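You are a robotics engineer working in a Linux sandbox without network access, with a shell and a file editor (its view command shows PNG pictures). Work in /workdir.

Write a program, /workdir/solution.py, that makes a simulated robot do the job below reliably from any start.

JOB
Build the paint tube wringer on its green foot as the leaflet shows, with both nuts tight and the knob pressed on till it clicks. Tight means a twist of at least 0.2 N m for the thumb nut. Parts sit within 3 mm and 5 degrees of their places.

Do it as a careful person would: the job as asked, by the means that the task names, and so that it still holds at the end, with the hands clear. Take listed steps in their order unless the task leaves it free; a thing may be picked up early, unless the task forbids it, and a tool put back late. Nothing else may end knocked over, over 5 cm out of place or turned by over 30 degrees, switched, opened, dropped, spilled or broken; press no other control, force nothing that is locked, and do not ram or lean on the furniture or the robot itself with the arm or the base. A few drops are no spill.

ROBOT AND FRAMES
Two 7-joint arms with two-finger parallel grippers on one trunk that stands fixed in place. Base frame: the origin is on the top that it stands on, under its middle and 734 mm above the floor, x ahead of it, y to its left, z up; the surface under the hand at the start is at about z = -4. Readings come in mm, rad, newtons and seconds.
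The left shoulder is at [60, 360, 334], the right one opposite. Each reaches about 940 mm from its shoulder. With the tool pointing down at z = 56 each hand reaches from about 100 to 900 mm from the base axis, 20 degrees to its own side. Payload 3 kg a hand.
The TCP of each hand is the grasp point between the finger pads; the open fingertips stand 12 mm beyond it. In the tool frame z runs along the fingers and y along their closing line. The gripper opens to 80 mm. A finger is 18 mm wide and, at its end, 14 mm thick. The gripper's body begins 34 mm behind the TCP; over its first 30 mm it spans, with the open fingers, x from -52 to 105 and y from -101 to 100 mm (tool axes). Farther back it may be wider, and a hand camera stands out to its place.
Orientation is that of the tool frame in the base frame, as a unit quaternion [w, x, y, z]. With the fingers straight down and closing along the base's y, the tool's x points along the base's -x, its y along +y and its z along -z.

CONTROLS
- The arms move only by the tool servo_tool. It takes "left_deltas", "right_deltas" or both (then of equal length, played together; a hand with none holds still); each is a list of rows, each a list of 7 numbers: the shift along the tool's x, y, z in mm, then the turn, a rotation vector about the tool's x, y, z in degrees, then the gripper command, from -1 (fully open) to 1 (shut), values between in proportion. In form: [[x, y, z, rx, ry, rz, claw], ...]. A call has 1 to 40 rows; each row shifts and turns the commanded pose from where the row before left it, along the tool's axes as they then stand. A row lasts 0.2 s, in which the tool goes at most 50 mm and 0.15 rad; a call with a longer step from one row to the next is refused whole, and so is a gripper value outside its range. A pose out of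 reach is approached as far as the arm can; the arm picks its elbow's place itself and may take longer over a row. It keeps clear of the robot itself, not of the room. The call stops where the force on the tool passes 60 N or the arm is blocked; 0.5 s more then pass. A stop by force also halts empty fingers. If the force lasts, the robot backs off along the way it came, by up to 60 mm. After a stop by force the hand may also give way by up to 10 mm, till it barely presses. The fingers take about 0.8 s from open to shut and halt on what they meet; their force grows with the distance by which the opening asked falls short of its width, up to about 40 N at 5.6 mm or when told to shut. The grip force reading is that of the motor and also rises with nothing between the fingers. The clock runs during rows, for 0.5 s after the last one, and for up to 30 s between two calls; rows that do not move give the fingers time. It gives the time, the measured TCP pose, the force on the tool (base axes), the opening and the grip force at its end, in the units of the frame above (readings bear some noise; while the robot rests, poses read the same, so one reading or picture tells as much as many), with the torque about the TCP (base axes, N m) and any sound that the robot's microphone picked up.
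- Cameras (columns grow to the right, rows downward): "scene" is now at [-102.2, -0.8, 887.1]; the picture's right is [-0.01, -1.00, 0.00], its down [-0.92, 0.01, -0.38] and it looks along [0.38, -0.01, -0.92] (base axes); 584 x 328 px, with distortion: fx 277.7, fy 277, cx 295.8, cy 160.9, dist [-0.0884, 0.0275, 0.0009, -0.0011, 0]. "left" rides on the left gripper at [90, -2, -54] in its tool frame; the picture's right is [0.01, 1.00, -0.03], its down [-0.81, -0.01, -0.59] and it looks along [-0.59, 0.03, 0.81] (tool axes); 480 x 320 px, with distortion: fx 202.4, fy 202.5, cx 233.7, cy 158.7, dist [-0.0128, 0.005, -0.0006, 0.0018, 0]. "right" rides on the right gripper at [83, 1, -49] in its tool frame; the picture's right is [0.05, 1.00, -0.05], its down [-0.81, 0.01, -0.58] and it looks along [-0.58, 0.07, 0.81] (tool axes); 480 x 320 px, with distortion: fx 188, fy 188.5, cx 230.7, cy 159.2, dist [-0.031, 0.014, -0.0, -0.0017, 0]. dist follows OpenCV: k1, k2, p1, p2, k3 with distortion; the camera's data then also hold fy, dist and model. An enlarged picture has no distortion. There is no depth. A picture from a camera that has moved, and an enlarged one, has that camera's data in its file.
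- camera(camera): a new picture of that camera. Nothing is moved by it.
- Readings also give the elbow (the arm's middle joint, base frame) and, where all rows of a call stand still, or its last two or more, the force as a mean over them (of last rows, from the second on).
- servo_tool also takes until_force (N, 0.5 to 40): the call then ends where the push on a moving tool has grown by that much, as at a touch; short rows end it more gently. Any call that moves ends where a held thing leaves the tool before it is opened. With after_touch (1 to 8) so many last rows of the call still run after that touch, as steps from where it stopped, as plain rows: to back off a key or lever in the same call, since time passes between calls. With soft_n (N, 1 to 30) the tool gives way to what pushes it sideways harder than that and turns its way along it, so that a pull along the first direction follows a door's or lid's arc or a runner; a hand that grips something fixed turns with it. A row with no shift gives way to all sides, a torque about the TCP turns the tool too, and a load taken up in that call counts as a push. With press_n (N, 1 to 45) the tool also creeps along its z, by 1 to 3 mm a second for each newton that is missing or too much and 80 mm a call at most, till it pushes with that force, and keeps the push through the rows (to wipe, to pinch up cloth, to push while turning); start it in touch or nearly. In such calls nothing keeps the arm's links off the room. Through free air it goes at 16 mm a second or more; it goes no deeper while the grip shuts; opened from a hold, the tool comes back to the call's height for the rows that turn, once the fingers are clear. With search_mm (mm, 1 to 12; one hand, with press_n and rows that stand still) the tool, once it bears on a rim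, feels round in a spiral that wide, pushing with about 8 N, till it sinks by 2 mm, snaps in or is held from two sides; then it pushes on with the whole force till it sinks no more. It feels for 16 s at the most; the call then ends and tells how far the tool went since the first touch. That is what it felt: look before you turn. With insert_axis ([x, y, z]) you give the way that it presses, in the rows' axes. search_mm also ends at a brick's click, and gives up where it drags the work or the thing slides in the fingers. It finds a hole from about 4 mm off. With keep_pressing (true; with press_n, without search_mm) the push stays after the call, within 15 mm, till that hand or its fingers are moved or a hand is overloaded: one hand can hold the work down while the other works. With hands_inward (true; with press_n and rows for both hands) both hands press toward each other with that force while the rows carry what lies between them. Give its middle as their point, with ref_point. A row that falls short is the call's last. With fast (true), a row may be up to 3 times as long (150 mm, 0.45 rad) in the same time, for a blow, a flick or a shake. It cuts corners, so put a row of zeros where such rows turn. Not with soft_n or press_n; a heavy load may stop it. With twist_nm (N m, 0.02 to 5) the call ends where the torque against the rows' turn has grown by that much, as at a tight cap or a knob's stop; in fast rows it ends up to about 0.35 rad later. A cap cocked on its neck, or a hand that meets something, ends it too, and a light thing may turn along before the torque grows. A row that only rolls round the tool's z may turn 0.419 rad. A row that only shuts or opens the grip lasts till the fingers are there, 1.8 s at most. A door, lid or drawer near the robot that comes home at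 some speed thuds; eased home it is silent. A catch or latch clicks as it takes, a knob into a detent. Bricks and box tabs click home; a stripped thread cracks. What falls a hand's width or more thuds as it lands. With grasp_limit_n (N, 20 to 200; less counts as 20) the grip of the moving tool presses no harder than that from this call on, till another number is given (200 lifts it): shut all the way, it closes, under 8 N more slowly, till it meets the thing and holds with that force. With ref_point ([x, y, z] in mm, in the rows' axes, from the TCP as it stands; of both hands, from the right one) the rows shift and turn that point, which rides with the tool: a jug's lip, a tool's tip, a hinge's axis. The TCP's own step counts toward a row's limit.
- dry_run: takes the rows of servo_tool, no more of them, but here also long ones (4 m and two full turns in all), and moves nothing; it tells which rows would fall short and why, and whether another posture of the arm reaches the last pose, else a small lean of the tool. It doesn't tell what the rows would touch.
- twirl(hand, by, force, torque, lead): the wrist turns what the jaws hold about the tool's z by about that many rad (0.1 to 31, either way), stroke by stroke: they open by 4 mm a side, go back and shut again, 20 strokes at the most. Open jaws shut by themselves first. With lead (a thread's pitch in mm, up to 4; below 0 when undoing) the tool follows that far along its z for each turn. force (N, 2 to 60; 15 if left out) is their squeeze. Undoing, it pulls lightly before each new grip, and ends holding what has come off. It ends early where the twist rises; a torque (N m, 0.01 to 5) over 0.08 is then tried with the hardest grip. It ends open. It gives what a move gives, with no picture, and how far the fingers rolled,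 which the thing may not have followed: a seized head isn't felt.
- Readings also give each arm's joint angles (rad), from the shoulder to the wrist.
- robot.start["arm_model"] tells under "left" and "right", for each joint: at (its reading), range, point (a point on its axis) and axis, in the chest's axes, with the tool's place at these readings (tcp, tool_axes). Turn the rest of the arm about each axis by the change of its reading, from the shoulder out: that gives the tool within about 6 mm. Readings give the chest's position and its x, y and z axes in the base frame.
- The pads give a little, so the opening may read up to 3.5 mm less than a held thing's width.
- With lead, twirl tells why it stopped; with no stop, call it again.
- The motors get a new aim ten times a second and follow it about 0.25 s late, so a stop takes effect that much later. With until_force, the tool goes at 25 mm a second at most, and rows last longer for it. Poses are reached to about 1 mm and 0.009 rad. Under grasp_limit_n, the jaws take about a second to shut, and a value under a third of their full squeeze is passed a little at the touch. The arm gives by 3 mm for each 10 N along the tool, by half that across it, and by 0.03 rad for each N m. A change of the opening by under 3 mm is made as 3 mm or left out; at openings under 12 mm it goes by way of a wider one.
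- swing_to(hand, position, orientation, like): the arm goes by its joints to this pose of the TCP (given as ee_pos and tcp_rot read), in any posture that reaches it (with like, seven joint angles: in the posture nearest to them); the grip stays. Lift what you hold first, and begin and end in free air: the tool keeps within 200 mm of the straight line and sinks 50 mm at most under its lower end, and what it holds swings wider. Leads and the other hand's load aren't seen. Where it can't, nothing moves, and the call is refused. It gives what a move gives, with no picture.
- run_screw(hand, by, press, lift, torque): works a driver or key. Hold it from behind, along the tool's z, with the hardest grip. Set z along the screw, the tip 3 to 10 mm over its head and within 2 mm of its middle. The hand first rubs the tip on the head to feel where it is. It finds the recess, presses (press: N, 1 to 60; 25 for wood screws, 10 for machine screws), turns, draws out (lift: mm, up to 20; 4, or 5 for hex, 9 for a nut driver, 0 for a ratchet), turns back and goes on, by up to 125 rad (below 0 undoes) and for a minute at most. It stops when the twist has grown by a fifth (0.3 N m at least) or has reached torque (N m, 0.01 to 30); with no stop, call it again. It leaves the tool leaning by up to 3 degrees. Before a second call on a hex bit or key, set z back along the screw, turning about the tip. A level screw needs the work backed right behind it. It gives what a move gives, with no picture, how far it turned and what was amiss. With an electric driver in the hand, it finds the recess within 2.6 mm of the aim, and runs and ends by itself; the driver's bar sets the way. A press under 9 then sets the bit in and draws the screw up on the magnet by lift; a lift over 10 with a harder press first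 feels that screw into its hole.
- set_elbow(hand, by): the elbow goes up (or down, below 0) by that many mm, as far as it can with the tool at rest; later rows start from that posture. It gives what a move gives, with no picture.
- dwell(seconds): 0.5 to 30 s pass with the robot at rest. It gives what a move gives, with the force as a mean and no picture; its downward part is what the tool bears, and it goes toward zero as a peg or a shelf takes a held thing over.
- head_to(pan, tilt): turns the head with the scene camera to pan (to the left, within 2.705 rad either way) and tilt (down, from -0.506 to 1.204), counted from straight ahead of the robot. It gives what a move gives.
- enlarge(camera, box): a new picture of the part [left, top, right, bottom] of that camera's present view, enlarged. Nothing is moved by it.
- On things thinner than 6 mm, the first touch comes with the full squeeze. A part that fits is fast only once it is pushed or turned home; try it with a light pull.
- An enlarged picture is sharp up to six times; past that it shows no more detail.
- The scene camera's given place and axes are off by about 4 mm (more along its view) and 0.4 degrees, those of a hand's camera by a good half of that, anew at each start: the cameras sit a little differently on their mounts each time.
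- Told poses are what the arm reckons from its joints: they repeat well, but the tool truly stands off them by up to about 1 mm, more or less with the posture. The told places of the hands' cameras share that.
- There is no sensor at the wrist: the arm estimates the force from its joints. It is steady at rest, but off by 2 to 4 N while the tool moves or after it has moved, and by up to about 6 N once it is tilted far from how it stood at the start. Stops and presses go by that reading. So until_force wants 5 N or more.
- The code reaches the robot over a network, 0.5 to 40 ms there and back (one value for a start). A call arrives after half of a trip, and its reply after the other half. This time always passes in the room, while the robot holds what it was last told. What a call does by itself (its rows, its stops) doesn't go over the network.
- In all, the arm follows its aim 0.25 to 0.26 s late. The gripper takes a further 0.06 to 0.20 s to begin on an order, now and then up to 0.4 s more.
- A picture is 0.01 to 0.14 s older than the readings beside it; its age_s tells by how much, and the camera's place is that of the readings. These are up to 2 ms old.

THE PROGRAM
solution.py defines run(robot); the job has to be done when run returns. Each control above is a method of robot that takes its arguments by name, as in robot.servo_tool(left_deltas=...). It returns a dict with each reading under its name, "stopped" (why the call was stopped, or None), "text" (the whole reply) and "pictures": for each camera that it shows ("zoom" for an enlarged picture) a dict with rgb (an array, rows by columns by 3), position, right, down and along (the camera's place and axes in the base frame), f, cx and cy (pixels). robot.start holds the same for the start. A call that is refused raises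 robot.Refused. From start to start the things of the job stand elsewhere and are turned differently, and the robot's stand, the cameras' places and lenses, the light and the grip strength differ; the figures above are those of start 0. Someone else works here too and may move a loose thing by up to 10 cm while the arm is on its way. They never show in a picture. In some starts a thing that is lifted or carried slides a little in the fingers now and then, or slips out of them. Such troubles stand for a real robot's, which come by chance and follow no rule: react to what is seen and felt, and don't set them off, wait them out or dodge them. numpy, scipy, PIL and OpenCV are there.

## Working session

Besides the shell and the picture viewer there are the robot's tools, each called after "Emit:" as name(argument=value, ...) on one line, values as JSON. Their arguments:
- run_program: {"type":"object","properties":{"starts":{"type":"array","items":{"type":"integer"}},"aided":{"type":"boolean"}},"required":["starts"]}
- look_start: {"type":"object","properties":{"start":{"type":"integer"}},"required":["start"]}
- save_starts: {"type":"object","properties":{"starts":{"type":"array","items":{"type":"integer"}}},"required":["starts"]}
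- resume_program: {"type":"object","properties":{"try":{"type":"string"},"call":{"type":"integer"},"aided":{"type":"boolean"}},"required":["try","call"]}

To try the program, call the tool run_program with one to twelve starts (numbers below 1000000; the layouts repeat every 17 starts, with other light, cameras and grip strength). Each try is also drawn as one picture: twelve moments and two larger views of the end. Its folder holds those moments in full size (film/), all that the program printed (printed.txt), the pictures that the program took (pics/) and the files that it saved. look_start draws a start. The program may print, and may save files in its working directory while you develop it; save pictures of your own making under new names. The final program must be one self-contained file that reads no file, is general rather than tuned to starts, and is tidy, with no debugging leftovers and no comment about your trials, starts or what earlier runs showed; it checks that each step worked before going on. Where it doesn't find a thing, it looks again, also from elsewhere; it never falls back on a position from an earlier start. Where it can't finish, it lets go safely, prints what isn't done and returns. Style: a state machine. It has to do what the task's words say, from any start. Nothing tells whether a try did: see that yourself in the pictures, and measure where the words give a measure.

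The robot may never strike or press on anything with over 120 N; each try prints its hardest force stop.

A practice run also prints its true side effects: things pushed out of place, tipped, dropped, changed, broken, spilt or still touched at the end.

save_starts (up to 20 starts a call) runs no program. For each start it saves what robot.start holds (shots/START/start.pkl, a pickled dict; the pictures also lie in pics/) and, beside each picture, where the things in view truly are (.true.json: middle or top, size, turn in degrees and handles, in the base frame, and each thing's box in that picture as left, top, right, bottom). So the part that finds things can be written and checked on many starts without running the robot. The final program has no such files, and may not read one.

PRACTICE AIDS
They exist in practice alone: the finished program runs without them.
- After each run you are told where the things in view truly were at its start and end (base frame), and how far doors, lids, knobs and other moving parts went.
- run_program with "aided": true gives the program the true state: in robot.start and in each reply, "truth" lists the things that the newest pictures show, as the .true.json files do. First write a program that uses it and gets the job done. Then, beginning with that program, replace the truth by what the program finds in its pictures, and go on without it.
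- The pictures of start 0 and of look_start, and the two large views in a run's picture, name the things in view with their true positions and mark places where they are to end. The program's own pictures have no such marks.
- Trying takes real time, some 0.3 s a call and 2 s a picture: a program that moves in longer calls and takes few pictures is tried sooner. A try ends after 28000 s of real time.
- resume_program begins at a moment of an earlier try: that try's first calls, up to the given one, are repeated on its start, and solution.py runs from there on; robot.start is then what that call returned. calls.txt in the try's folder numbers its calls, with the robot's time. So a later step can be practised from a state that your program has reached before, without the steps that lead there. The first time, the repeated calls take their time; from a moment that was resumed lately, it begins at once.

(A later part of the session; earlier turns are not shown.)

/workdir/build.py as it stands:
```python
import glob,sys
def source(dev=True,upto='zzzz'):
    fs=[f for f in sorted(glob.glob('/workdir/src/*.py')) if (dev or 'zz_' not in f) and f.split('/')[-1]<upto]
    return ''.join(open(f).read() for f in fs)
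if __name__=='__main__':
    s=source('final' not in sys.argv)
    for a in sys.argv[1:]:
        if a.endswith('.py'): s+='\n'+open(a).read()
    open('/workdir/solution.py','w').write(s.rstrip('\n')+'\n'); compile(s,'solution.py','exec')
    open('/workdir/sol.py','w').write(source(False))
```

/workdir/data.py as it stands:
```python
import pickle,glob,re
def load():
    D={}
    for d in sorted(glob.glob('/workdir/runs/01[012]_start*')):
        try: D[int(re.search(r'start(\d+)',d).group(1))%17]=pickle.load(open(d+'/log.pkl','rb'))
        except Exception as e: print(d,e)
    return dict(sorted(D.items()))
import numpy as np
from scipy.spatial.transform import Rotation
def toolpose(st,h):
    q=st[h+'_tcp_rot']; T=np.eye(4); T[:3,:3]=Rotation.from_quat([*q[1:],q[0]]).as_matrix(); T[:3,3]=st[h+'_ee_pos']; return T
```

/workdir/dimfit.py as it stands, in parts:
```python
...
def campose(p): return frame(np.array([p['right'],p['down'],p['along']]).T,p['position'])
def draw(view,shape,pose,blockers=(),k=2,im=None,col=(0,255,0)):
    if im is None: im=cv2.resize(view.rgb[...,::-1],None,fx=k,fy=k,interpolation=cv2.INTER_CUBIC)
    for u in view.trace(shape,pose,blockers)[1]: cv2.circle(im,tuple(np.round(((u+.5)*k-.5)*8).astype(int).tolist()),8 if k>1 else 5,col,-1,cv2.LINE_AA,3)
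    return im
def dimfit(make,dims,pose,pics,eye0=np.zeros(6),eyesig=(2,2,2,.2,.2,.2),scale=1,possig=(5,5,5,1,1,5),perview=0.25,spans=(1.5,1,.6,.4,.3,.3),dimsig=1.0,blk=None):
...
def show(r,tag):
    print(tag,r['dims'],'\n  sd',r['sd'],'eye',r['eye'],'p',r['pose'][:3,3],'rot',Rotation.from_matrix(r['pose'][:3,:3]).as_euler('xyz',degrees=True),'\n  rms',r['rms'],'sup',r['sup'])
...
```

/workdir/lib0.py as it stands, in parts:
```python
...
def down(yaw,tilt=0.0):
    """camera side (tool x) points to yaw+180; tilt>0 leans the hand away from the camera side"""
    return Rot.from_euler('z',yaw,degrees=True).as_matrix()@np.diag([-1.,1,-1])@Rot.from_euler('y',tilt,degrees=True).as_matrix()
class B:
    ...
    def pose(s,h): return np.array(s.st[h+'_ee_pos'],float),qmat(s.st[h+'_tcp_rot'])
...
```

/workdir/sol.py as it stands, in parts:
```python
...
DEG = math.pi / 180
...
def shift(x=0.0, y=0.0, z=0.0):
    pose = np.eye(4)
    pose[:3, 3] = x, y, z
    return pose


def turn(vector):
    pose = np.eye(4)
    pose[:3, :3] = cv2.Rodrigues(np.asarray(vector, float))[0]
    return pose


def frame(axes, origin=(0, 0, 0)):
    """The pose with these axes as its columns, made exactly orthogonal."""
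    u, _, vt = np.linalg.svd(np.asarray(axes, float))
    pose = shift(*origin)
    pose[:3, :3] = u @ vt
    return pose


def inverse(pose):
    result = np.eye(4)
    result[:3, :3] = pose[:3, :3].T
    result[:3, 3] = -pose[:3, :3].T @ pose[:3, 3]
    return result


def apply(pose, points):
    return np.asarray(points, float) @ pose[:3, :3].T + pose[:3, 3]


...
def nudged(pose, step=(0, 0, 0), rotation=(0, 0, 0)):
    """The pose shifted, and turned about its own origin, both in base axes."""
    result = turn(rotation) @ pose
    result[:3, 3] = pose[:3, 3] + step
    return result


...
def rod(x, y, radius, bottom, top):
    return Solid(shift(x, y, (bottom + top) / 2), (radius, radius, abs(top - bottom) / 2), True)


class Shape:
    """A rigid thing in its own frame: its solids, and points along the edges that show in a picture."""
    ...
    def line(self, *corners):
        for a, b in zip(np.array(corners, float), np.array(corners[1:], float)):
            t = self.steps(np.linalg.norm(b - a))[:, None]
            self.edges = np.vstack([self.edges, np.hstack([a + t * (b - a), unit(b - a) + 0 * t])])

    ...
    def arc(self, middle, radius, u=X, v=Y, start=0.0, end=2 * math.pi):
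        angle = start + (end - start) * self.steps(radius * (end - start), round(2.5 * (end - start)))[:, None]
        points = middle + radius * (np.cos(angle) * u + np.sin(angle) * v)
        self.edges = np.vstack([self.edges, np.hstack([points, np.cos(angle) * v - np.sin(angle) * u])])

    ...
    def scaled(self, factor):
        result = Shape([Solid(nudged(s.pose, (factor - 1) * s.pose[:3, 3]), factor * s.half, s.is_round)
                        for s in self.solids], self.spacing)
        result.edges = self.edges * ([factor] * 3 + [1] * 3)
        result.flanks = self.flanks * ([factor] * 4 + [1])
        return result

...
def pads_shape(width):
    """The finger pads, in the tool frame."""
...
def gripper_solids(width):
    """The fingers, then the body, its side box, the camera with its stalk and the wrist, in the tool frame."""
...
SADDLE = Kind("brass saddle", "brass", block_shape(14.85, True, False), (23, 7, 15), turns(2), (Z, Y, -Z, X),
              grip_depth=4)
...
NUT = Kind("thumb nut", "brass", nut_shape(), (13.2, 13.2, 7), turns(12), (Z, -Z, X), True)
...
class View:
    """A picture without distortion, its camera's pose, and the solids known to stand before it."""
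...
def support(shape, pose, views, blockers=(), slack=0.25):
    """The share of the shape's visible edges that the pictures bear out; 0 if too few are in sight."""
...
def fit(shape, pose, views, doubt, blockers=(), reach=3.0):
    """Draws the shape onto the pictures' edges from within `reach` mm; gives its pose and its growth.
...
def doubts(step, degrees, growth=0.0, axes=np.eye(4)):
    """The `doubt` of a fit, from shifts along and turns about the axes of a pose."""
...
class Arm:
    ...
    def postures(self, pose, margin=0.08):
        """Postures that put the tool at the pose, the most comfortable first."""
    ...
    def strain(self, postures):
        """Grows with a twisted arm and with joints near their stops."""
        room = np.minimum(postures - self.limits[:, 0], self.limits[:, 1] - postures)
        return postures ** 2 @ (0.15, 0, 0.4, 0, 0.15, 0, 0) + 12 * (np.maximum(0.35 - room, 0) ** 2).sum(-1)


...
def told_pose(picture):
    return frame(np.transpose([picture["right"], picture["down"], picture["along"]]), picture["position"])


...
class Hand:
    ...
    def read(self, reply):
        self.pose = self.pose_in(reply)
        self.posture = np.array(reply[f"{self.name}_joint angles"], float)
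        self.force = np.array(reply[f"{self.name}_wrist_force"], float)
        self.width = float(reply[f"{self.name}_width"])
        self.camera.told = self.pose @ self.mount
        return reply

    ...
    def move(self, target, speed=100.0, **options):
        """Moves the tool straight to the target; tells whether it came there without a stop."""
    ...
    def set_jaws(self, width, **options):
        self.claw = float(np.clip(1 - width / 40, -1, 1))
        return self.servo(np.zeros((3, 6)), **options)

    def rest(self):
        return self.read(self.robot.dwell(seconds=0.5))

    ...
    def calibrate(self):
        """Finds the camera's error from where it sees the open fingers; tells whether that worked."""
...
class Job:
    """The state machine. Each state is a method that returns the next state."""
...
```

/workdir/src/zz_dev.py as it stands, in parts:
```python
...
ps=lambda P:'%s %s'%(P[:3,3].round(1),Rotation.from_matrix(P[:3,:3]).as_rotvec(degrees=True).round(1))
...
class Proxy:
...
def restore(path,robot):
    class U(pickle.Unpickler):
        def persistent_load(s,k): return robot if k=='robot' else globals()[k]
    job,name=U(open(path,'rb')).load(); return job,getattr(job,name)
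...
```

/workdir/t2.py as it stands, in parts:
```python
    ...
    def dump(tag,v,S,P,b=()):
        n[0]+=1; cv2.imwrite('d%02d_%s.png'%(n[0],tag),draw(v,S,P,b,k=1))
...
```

```bash
cd /workdir
cat > t6.py <<'E'
def run(robot):
    from lib0 import down
    rb=Proxy(robot); job=Job(rb); R=job.room
    for h in job.hands: h.swing(h.parked); h.rest(); print(h.calibrate(),ps(h.camera.error))
    h=job.hands[1]; log=[]
    def swing(T):
        q=h.arm.postures(T); q=q[np.argmin(h.arm.strain(q)+.05*((q-h.posture)**2).sum(1))]; h.swing(q,T)
    def look(tag,p,m):
        v=h.look(p,m); log.append((tag,dict(rgb=v.rgb,f=v.f,cx=v.centre[0],cy=v.centre[1],right=v.pose[:3,0],down=v.pose[:3,1],along=v.pose[:3,2],position=v.pose[:3,3],age=rb.last['pictures']['zoom']['age_s']),h.pose,h.width)); return v
    for tag,p,m,yaws in (('saddle',(399,-136,11),35,(-42,)),('nut',(270,-281,3),22,(0,120))):
      p=np.array(p,float)
      for yaw in yaws:
        T=frame(down(yaw),p+[0,0,85]); swing(T)
        for dz in (0,40,60):
            if dz: h.move(nudged(T,-dz*Z),70)
            look(tag,p,m); h.rest(); look(tag,p,m)
    pickle.dump(log,open('log.pkl','wb'))
E
python3 build.py t6.py
```

```text
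(no output)
```

Emit:
run_program(starts=[0], aided=true)

```text
start 0: the program ran to its end; ended at 36 s after 44 calls; force stops 0; side effects: none; picture: runs/018_start0/film.png
truly, at the start (base frame, mm): brass saddle middle [399.0, -136.0, 11.0], turned -42.0 degrees; brass saddle middle [80.0, 152.0, 11.0], turned 47.0 degrees; spacer block middle [303.0, 283.0, 11.0], turned 25.0 degrees; spacer block middle [251.0, -183.0, 11.0], turned -107.0 degrees; top block middle [287.0, 101.0, 6.0], turned 166.0 degrees; top block middle [422.0, -2.0, 6.0], turned 58.0 degrees; drive roller middle [386.0, 268.0, 17.0], turned 153.0 degrees; top roller middle [449.0, 251.0, 17.0], turned -27.0 degrees; bridge plate middle [432.0, -255.0, 18.0], turned -89.0 degrees; thumb nut middle [127.0, -212.0, 3.0], turned -162.0 degrees; thumb nut middle [270.0, -281.0, 3.0], turned -48.0 degrees; winding knob middle [401.0, -366.0, 24.0], turned 29.0 degrees; leaflet middle [616.0, 30.0, 129.0], turned -91.0 degrees; roller board middle [419.0, 266.0, 2.0], turned -117.0 degrees; bridge board middle [402.0, -292.0, 5.0], turned -89.0 degrees
truly, at the end (base frame, mm): brass saddle middle [399.0, -136.0, 11.0], turned -42.0 degrees; brass saddle middle [80.0, 152.0, 11.0], turned 47.0 degrees; spacer block middle [303.0, 283.0, 11.0], turned 25.0 degrees; spacer block middle [251.0, -183.0, 11.0], turned -107.0 degrees; top block middle [287.0, 101.0, 6.0], turned 166.0 degrees; top block middle [422.0, -2.0, 6.0], turned 58.0 degrees; drive roller middle [386.0, 268.0, 17.0], turned 153.0 degrees; top roller middle [449.0, 251.0, 17.0], turned -27.0 degrees; thumb nut middle [127.0, -212.0, 3.0], turned -162.0 degrees; thumb nut middle [270.0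, -281.0, 3.0], turned -48.0 degrees; bridge board middle [402.0, -292.0, 5.0], turned -89.0 degrees; steel cup middle [315.0, 528.0, 11.0], turned -86.0 degrees; steel cup middle [351.0, 643.0, 11.0], turned -60.0 degrees
True [-1.2  0.9  0.8] [-0.1 -0.1 -0.1]
True [ 1.4  1.3 -2.5] [-0.1 -0.1 -0.1]
```

```bash
cd /workdir; cat > /tmp/g.py <<'E'
from data import *; from dimfit import *
L=pickle.load(open('runs/018_start0/log.pkl','rb')); s=.9467
for tag,p,T,w in L:
    v=View(p,campose(p)); S=(SADDLE if tag=='saddle' else NUT).shape.scaled(s); P=shift(399.4,-136.3,10.5)@turn(47.6*DEG*Z) if tag=='saddle' else shift(270,-281,3)@turn(27*DEG*Z)
    Q,g=fit(S,P,[v],doubts(4,(.1,.1,4))); Q2,g=fit(S,P,[v],doubts((4,4,.001),(.1,.1,4),.03))
    print(tag,p['age'],p['position'],Q[:3,3],'%.2f'%support(S,Q,[v]),Q2[:2,3],'%.4f'%g)
def nut(r,z0,z1,b):
    S=Shape([rod(0,0,r*.966,z0,z1)],1.5)
    for z in (z0,z1): S.line(*[(r*math.cos(a),r*math.sin(a),z) for a in np.arange(15,376,30)*DEG])
    S.arc((0,0,z1),b); return S
r=dimfit(nut,dict(r=13.4,z0=-3.5,z1=7,b=3.3),shift(270,-281,2.9)@turn(27*DEG*Z),[p for t,p,_,_ in L if t=='nut'][1::2],eyesig=(.1,.1,.1,.05,.05,.05),scale=s,possig=(3,3,.01,.01,.01,5),perview=.15); show(r,'nut')
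E
python3 - < /tmp/g.py
```

```text
saddle 0.026 [339.02 -78.75 147.24] [ 399.   -136.28   10.82] 0.98 [ 399.14 -136.41] 1.0023
saddle 0.023 [339.22 -79.15 147.44] [ 398.99 -136.32   10.86] 0.99 [ 399.15 -136.47] 1.0026
saddle 0.052 [338.32 -79.15 107.74] [ 398.98 -136.6    11.02] 0.97 [ 399.3  -136.91] 1.0053
saddle 0.039 [338.22 -79.25 107.64] [ 398.84 -136.72   10.92] 0.98 [ 399.1  -136.97] 1.0043
saddle 0.035 [338.62 -79.15  87.84] [ 398.86 -136.93   11.24] 0.91 [ 399.44 -137.49] 1.0096
saddle 0.021 [338.32 -79.45  87.74] [ 398.97 -136.8    11.26] 0.87 [ 399.57 -137.37] 1.0099
nut 0.053 [ 187.04 -279.63  139.64] [ 270.3  -281.38    3.65] 0.93 [ 270.7  -281.39] 1.0048
nut 0.039 [ 187.14 -279.53  139.64] [ 270.32 -281.35    3.64] 0.91 [ 270.71 -281.36] 1.0047
nut 0.035 [ 186.85 -279.33   99.94] [ 270.51 -281.58    3.21] 0.97 [ 270.69 -281.59] 1.0022
nut 0.022 [ 186.75 -279.33  100.04] [ 270.53 -281.48    3.31] 0.95 [ 270.79 -281.49] 1.0031
nut 0.051 [ 187.05 -279.43   80.14] [ 270.9  -281.49    3.5 ] 0.96 [ 271.45 -281.5 ] 1.0064
nut 0.048 [ 187.05 -279.63   80.14] [ 270.83 -281.52    3.49] 0.97 [ 271.37 -281.53] 1.0062
nut 0.049 [ 309.91 -353.22  140.54] [ 270.49 -281.31    3.38] 0.95 [ 270.38 -281.11] 1.0028
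nut 0.036 [ 309.91 -353.22  140.44] [ 270.51 -281.31    3.28] 0.94 [ 270.43 -281.16] 1.0020
nut 0.032 [ 309.52 -353.54   99.54] [ 270.68 -281.05    3.58] 0.96 [ 270.45 -280.61] 1.0060
nut 0.028 [ 309.51 -353.73  100.04] [ 270.65 -281.12    3.41] 0.95 [ 270.49 -280.81] 1.0043
nut 0.025 [ 309.71 -353.63   79.33] [ 270.48 -280.98    3.47] 0.97 [ 270.24 -280.52] 1.0062
nut 0.044 [ 309.71 -353.73   79.63] [ 270.49 -280.96    3.37] 0.99 [ 270.3 -280.6] 1.0049
nut {'r': 13.53, 'z0': -2.4, 'z1': 7.69, 'b': 3.27} 
  sd [0.02 0.23 0.22 0.02] eye [ 0.07 -0.    0.03 -0.03  0.01 -0.02] p [ 270.5  -281.32    2.9 ] rot [-0.   -0.   27.62] 
  rms [0.03 0.03 0.02 0.03 0.03 0.03] sup [0.92, 0.97, 0.97, 0.95, 0.97, 0.97]
```

```bash
cd /workdir; cat >> data.py <<'E'
import json,cv2
def pic(path):
    j=json.load(open(path+'.json')); j['rgb']=cv2.imread(path+'.png')[...,::-1].copy(); return j
E
ls runs/015_start0/pics | tail -14; cat runs/015_start0/pics/263_zoom.json; cat > /tmp/g.py <<'E'
from data import *; from dimfit import *
exec(open('src/zz_dev.py').read())
job,_=restore('runs/015_start0/job230.pkl',None); h=job.hand; s=.9467
p=pic('runs/015_start0/pics/263_zoom'); v=View(p,inverse(h.pose)@told_pose(p)@h.camera.error,gripper_solids(h.width)[:7]); print(ps(v.pose),ps(h.mount),ps(h.camera.error))
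S=NUT.shape.scaled(s); Q,g=fit(S,job.grip,[v],doubts(3,2)); print(ps(Q))
v.rgb=(255*(v.rgb/255)**.7).astype(np.uint8); im=draw(v,S,Q,k=3); v.blockers=[]
pd=pads_shape(h.width); print(ps(fit(pd,np.eye(4),[v],doubts(3,.1),reach=1)[0])); cv2.imwrite('/tmp/a.png',draw(v,pd,np.eye(4),k=3,im=im,col=(0,0,255))[100:800])
E
python3 - < /tmp/g.py
```

```text
248_zoom.json
248_zoom.png
252_zoom.json
252_zoom.png
254_zoom.json
254_zoom.png
259_zoom.json
259_zoom.png
262_zoom.json
262_zoom.png
263_zoom.json
263_zoom.png
264_zoom.json
264_zoom.png
{"position": [312.9, 44.4, 197.3], "right": [0.903, 0.4278, 0.038], "down": [0.328, -0.7441, 0.5819], "along": [0.2773, -0.513, -0.8124], "f": 317.9, "cx": 205.2, "cy": 251.2, "age_s": 0.04}[ 89.1  -2.1 -53.4] [-29.8 -26.8  86.7] [ 90.5  -0.7 -53.5] [-29.9 -26.8  86.8] [-1.3  1.   0.5] [-0.1 -0.1 -0. ]
[-2.9  0.   8.1] [126.9 127.2   0.7]
[0. 0. 0.] [0. 0. 0.]
```

View /tmp/a.png

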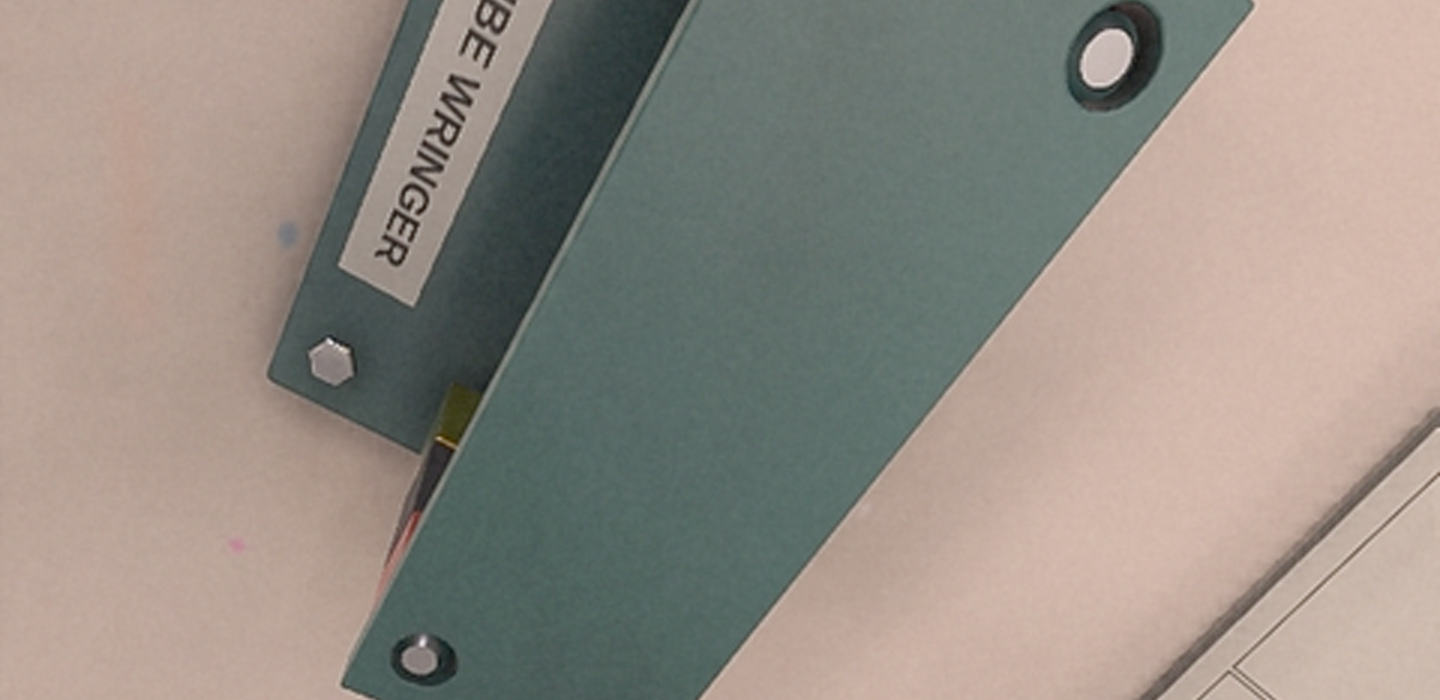

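```bash
cd /workdir; sed -i 's/263_zoom/262_zoom/; s/\[100:800\])/[100:800][::1])/' /tmp/g.py; python3 - < /tmp/g.py; cat runs/015_start0/pics/262_zoom.json;  cat runs/015_start0/pics/00[0-4]*.json
```

```text
[ 89.1  -2.1 -53.4] [-29.8 -26.9  86.7] [ 90.5  -0.7 -53.5] [-29.9 -26.8  86.8] [-1.3  1.   0.5] [-0.1 -0.1 -0. ]
[-3.2  0.   8.2] [127.  127.    0.8]
[-0.8 -0.1  0.5] [ 0.1 -0.  -0. ]
{"position": [312.9, 44.4, 197.3], "right": [0.903, 0.4278, 0.038], "down": [0.328, -0.744, 0.5821], "along": [0.2773, -0.5132, -0.8122], "f": 907.0, "cx": 241.3, "cy": -178.0, "age_s": 0.044}{"position": [490.5, 176.5, 384.4], "right": [-0.0094, 0.9995, 0.0322], "down": [0.8074, -0.0114, 0.5899], "along": [0.59, 0.0316, -0.8068], "f": 202.4, "cx": 233.7, "cy": 158.7, "fy": 202.5, "dist": [-0.0128, 0.005, -0.0006, 0.0018, 0], "model": "radial", "age_s": 0.041}{"position": [419.4, -248.8, 437.4], "right": [-0.0475, 0.9976, 0.0506], "down": [0.8132, 0.0092, 0.5819], "along": [0.58, 0.0688, -0.8118], "f": 188.0, "cx": 230.7, "cy": 159.2, "fy": 188.5, "dist": [-0.031, 0.014, -0.0, -0.0017, 0], "model": "radial", "age_s": 0.026}{"position": [-102.2, -0.8, 887.1], "right": [-0.0147, -0.9999, 0.0], "down": [-0.9246, 0.0136, -0.3807], "along": [0.3807, -0.0056, -0.9247], "f": 277.7, "cx": 295.8, "cy": 160.9, "fy": 277.0, "dist": [-0.0884, 0.0275, 0.0009, -0.0011, 0], "model": "radial", "age_s": 0.043}{"position": [208.7, 541.5, 492.3], "right": [-0.206, 0.978, 0.034], "down": [0.7932, 0.1465, 0.5911], "along": [0.5731, 0.1487, -0.8059], "f": 704.2, "cx": 579.3, "cy": -131.1, "age_s": 0.037}{"position": [208.7, 541.5, 492.3], "right": [-0.2059, 0.978, 0.0341], "down": [0.7934, 0.1464, 0.5909], "along": [0.5728, 0.1487, -0.8061], "f": 728.5, "cx": -71.9, "cy": -124.9, "age_s": 0.034}
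```

View /tmp/a.png

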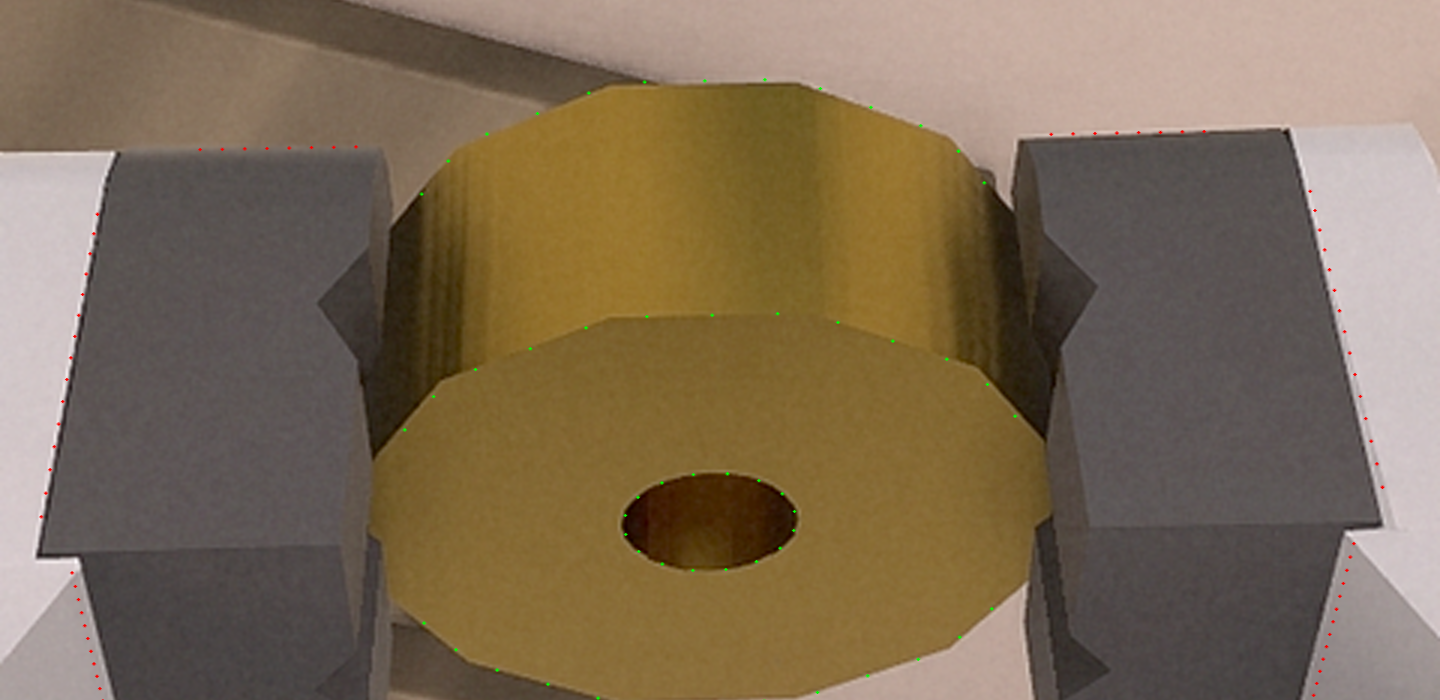

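```bash
cd /workdir; cat > t6.py <<'E'
def run(robot):
    rb=Proxy(robot); job=Job(rb); R=job.room; rng=np.random.default_rng(0)
    for h in job.hands:
        h.swing(h.parked); h.rest(); print(h.calibrate(),ps(h.camera.error))
        for w in (80,60,40,24,14,0):
            h.set_jaws(w); h.rest(); out=[]
            for i in range(5):
                v=h.camera.look(apply(h.pose,[(0,w/2,0),(0,-w/2,0)])+rng.uniform(-3,3,3),rng.uniform(15,30)); pd=pads_shape(h.width)
                P=fit(pd,h.pose,[v],doubts(3,.01),reach=1)[0]; out.append(h.camera.told[:3,:3].T@(P[:3,3]-h.pose[:3,3]))
            print(w,h.width,np.array(out).T.ravel())
E
python3 build.py t6.py
```

```text
(no output)
```

Emit:
run_program(starts=[0], aided=true)

```text
start 0: the program ran to its end; ended at 37 s after 92 calls; force stops 0; side effects: none; picture: runs/019_start0/film.png
truly, at the start (base frame, mm): brass saddle middle [399.0, -136.0, 11.0], turned -42.0 degrees; brass saddle middle [80.0, 152.0, 11.0], turned 47.0 degrees; spacer block middle [303.0, 283.0, 11.0], turned 25.0 degrees; spacer block middle [251.0, -183.0, 11.0], turned -107.0 degrees; top block middle [287.0, 101.0, 6.0], turned 166.0 degrees; top block middle [422.0, -2.0, 6.0], turned 58.0 degrees; drive roller middle [386.0, 268.0, 17.0], turned 153.0 degrees; top roller middle [449.0, 251.0, 17.0], turned -27.0 degrees; bridge plate middle [432.0, -255.0, 18.0], turned -89.0 degrees; thumb nut middle [127.0, -212.0, 3.0], turned -162.0 degrees; thumb nut middle [270.0, -281.0, 3.0], turned -48.0 degrees; winding knob middle [401.0, -366.0, 24.0], turned 29.0 degrees; leaflet middle [616.0, 30.0, 129.0], turned -91.0 degrees; roller board middle [419.0, 266.0, 2.0], turned -117.0 degrees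; bridge board middle [402.0, -292.0, 5.0], turned -89.0 degrees
truly, at the end (base frame, mm): brass saddle middle [399.0, -136.0, 11.0], turned -42.0 degrees; brass saddle middle [80.0, 152.0, 11.0], turned 47.0 degrees; spacer block middle [303.0, 283.0, 11.0], turned 25.0 degrees; spacer block middle [251.0, -183.0, 11.0], turned -107.0 degrees; top block middle [287.0, 101.0, 6.0], turned 166.0 degrees; top block middle [422.0, -2.0, 6.0], turned 58.0 degrees; drive roller middle [386.0, 268.0, 17.0], turned 153.0 degrees; top roller middle [449.0, 251.0, 17.0], turned -27.0 degrees; bridge plate middle [432.0, -255.0, 18.0], turned -89.0 degrees; thumb nut middle [127.0, -212.0, 3.0], turned -162.0 degrees; thumb nut middle [270.0, -281.0, 3.0], turned -48.0 degrees; winding knob middle [401.0, -366.0, 24.0], turned 29.0 degrees; steel cup middle [315.0, 528.0, 11.0], turned -86.0 degrees; steel cup middle [351.0, 643.0, 11.0], turned -60.0 degrees
True [-1.   1.   0.7] [-0.1 -0.1 -0.1]
80 79.9 [-0.05 -0.06 -0.05 -0.05 -0.06  0.04  0.03  0.06  0.05  0.07  0.08  0.08  0.07  0.07  0.1 ]
60 59.9 [-0.07 -0.09 -0.07 -0.09 -0.08 -0.    0.01  0.01 -0.01  0.02  0.23  0.26  0.23  0.24  0.24]
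40 40.0 [-0.08 -0.08 -0.07 -0.06 -0.06  0.19  0.2   0.2   0.18  0.19  0.46  0.48  0.48  0.47  0.46]
24 23.9 [-0.05 -0.06 -0.07 -0.05 -0.05  0.26  0.27  0.28  0.3   0.29  0.62  0.61  0.65  0.68  0.67]
14 14.0 [-0.12 -0.14 -0.11 -0.12 -0.13  0.29  0.31  0.34  0.34  0.31  0.94  1.    1.05  1.05  0.99]
0 0.0 [-0.49 -0.12 -0.02 -0.22  0.07  0.09  0.06  0.04  0.05 -0.24  0.09  0.   -0.1  -0.06 -0.62]
True [ 1.4  1.1 -2.1] [-0.1 -0.1 -0.1]
80 79.9 [-0.06 -0.06 -0.05 -0.05 -0.06  0.01 -0.01 -0.   -0.    0.    0.09  0.07  0.06  0.06  0.06]
60 59.9 [-0.11 -0.13 -0.1  -0.12 -0.11 -0.03 -0.04 -0.02 -0.06 -0.04  0.22  0.26  0.22  0.25  0.22]
40 40.0 [-0.18 -0.19 -0.17 -0.18 -0.18  0.14  0.15  0.14  0.16  0.14  0.46  0.46  0.45  0.47  0.47]
24 23.9 [-0.22 -0.21 -0.2  -0.21 -0.22  0.19  0.18  0.19  0.2   0.12  0.58  0.59  0.56  0.57  0.66]
14 14.0 [-0.13 -0.14 -0.14 -0.14 -0.19  0.1   0.07  0.15  0.15  0.22  0.47  0.34  0.67  0.66  0.89]
0 0.0 [ 1.09  1.39  1.37  0.59  0.38 -0.04 -0.01  0.01  0.02  0.06 -0.13 -0.03  0.03  0.02  0.14]
```

```bash
cd /workdir; ls; wc -l src/*.py
```

```text
__pycache__
build.py
data.py
dimfit.py
footba.pkl
lib0.py
mont.py
pics
plantest.py
runs
scales.pkl
shots
sol.py
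solution.py
src
start0
t1.py
t2.py
t3.py
t4.py
t5.py
t6.py
world.py
  206 src/a_geom.py
  167 src/b_parts.py
  161 src/c_vision.py
  103 src/e_arm.py
  123 src/f_robot.py
  308 src/g_room.py
  144 src/k_job.py
   41 src/zz_dev.py
 1253 total
```

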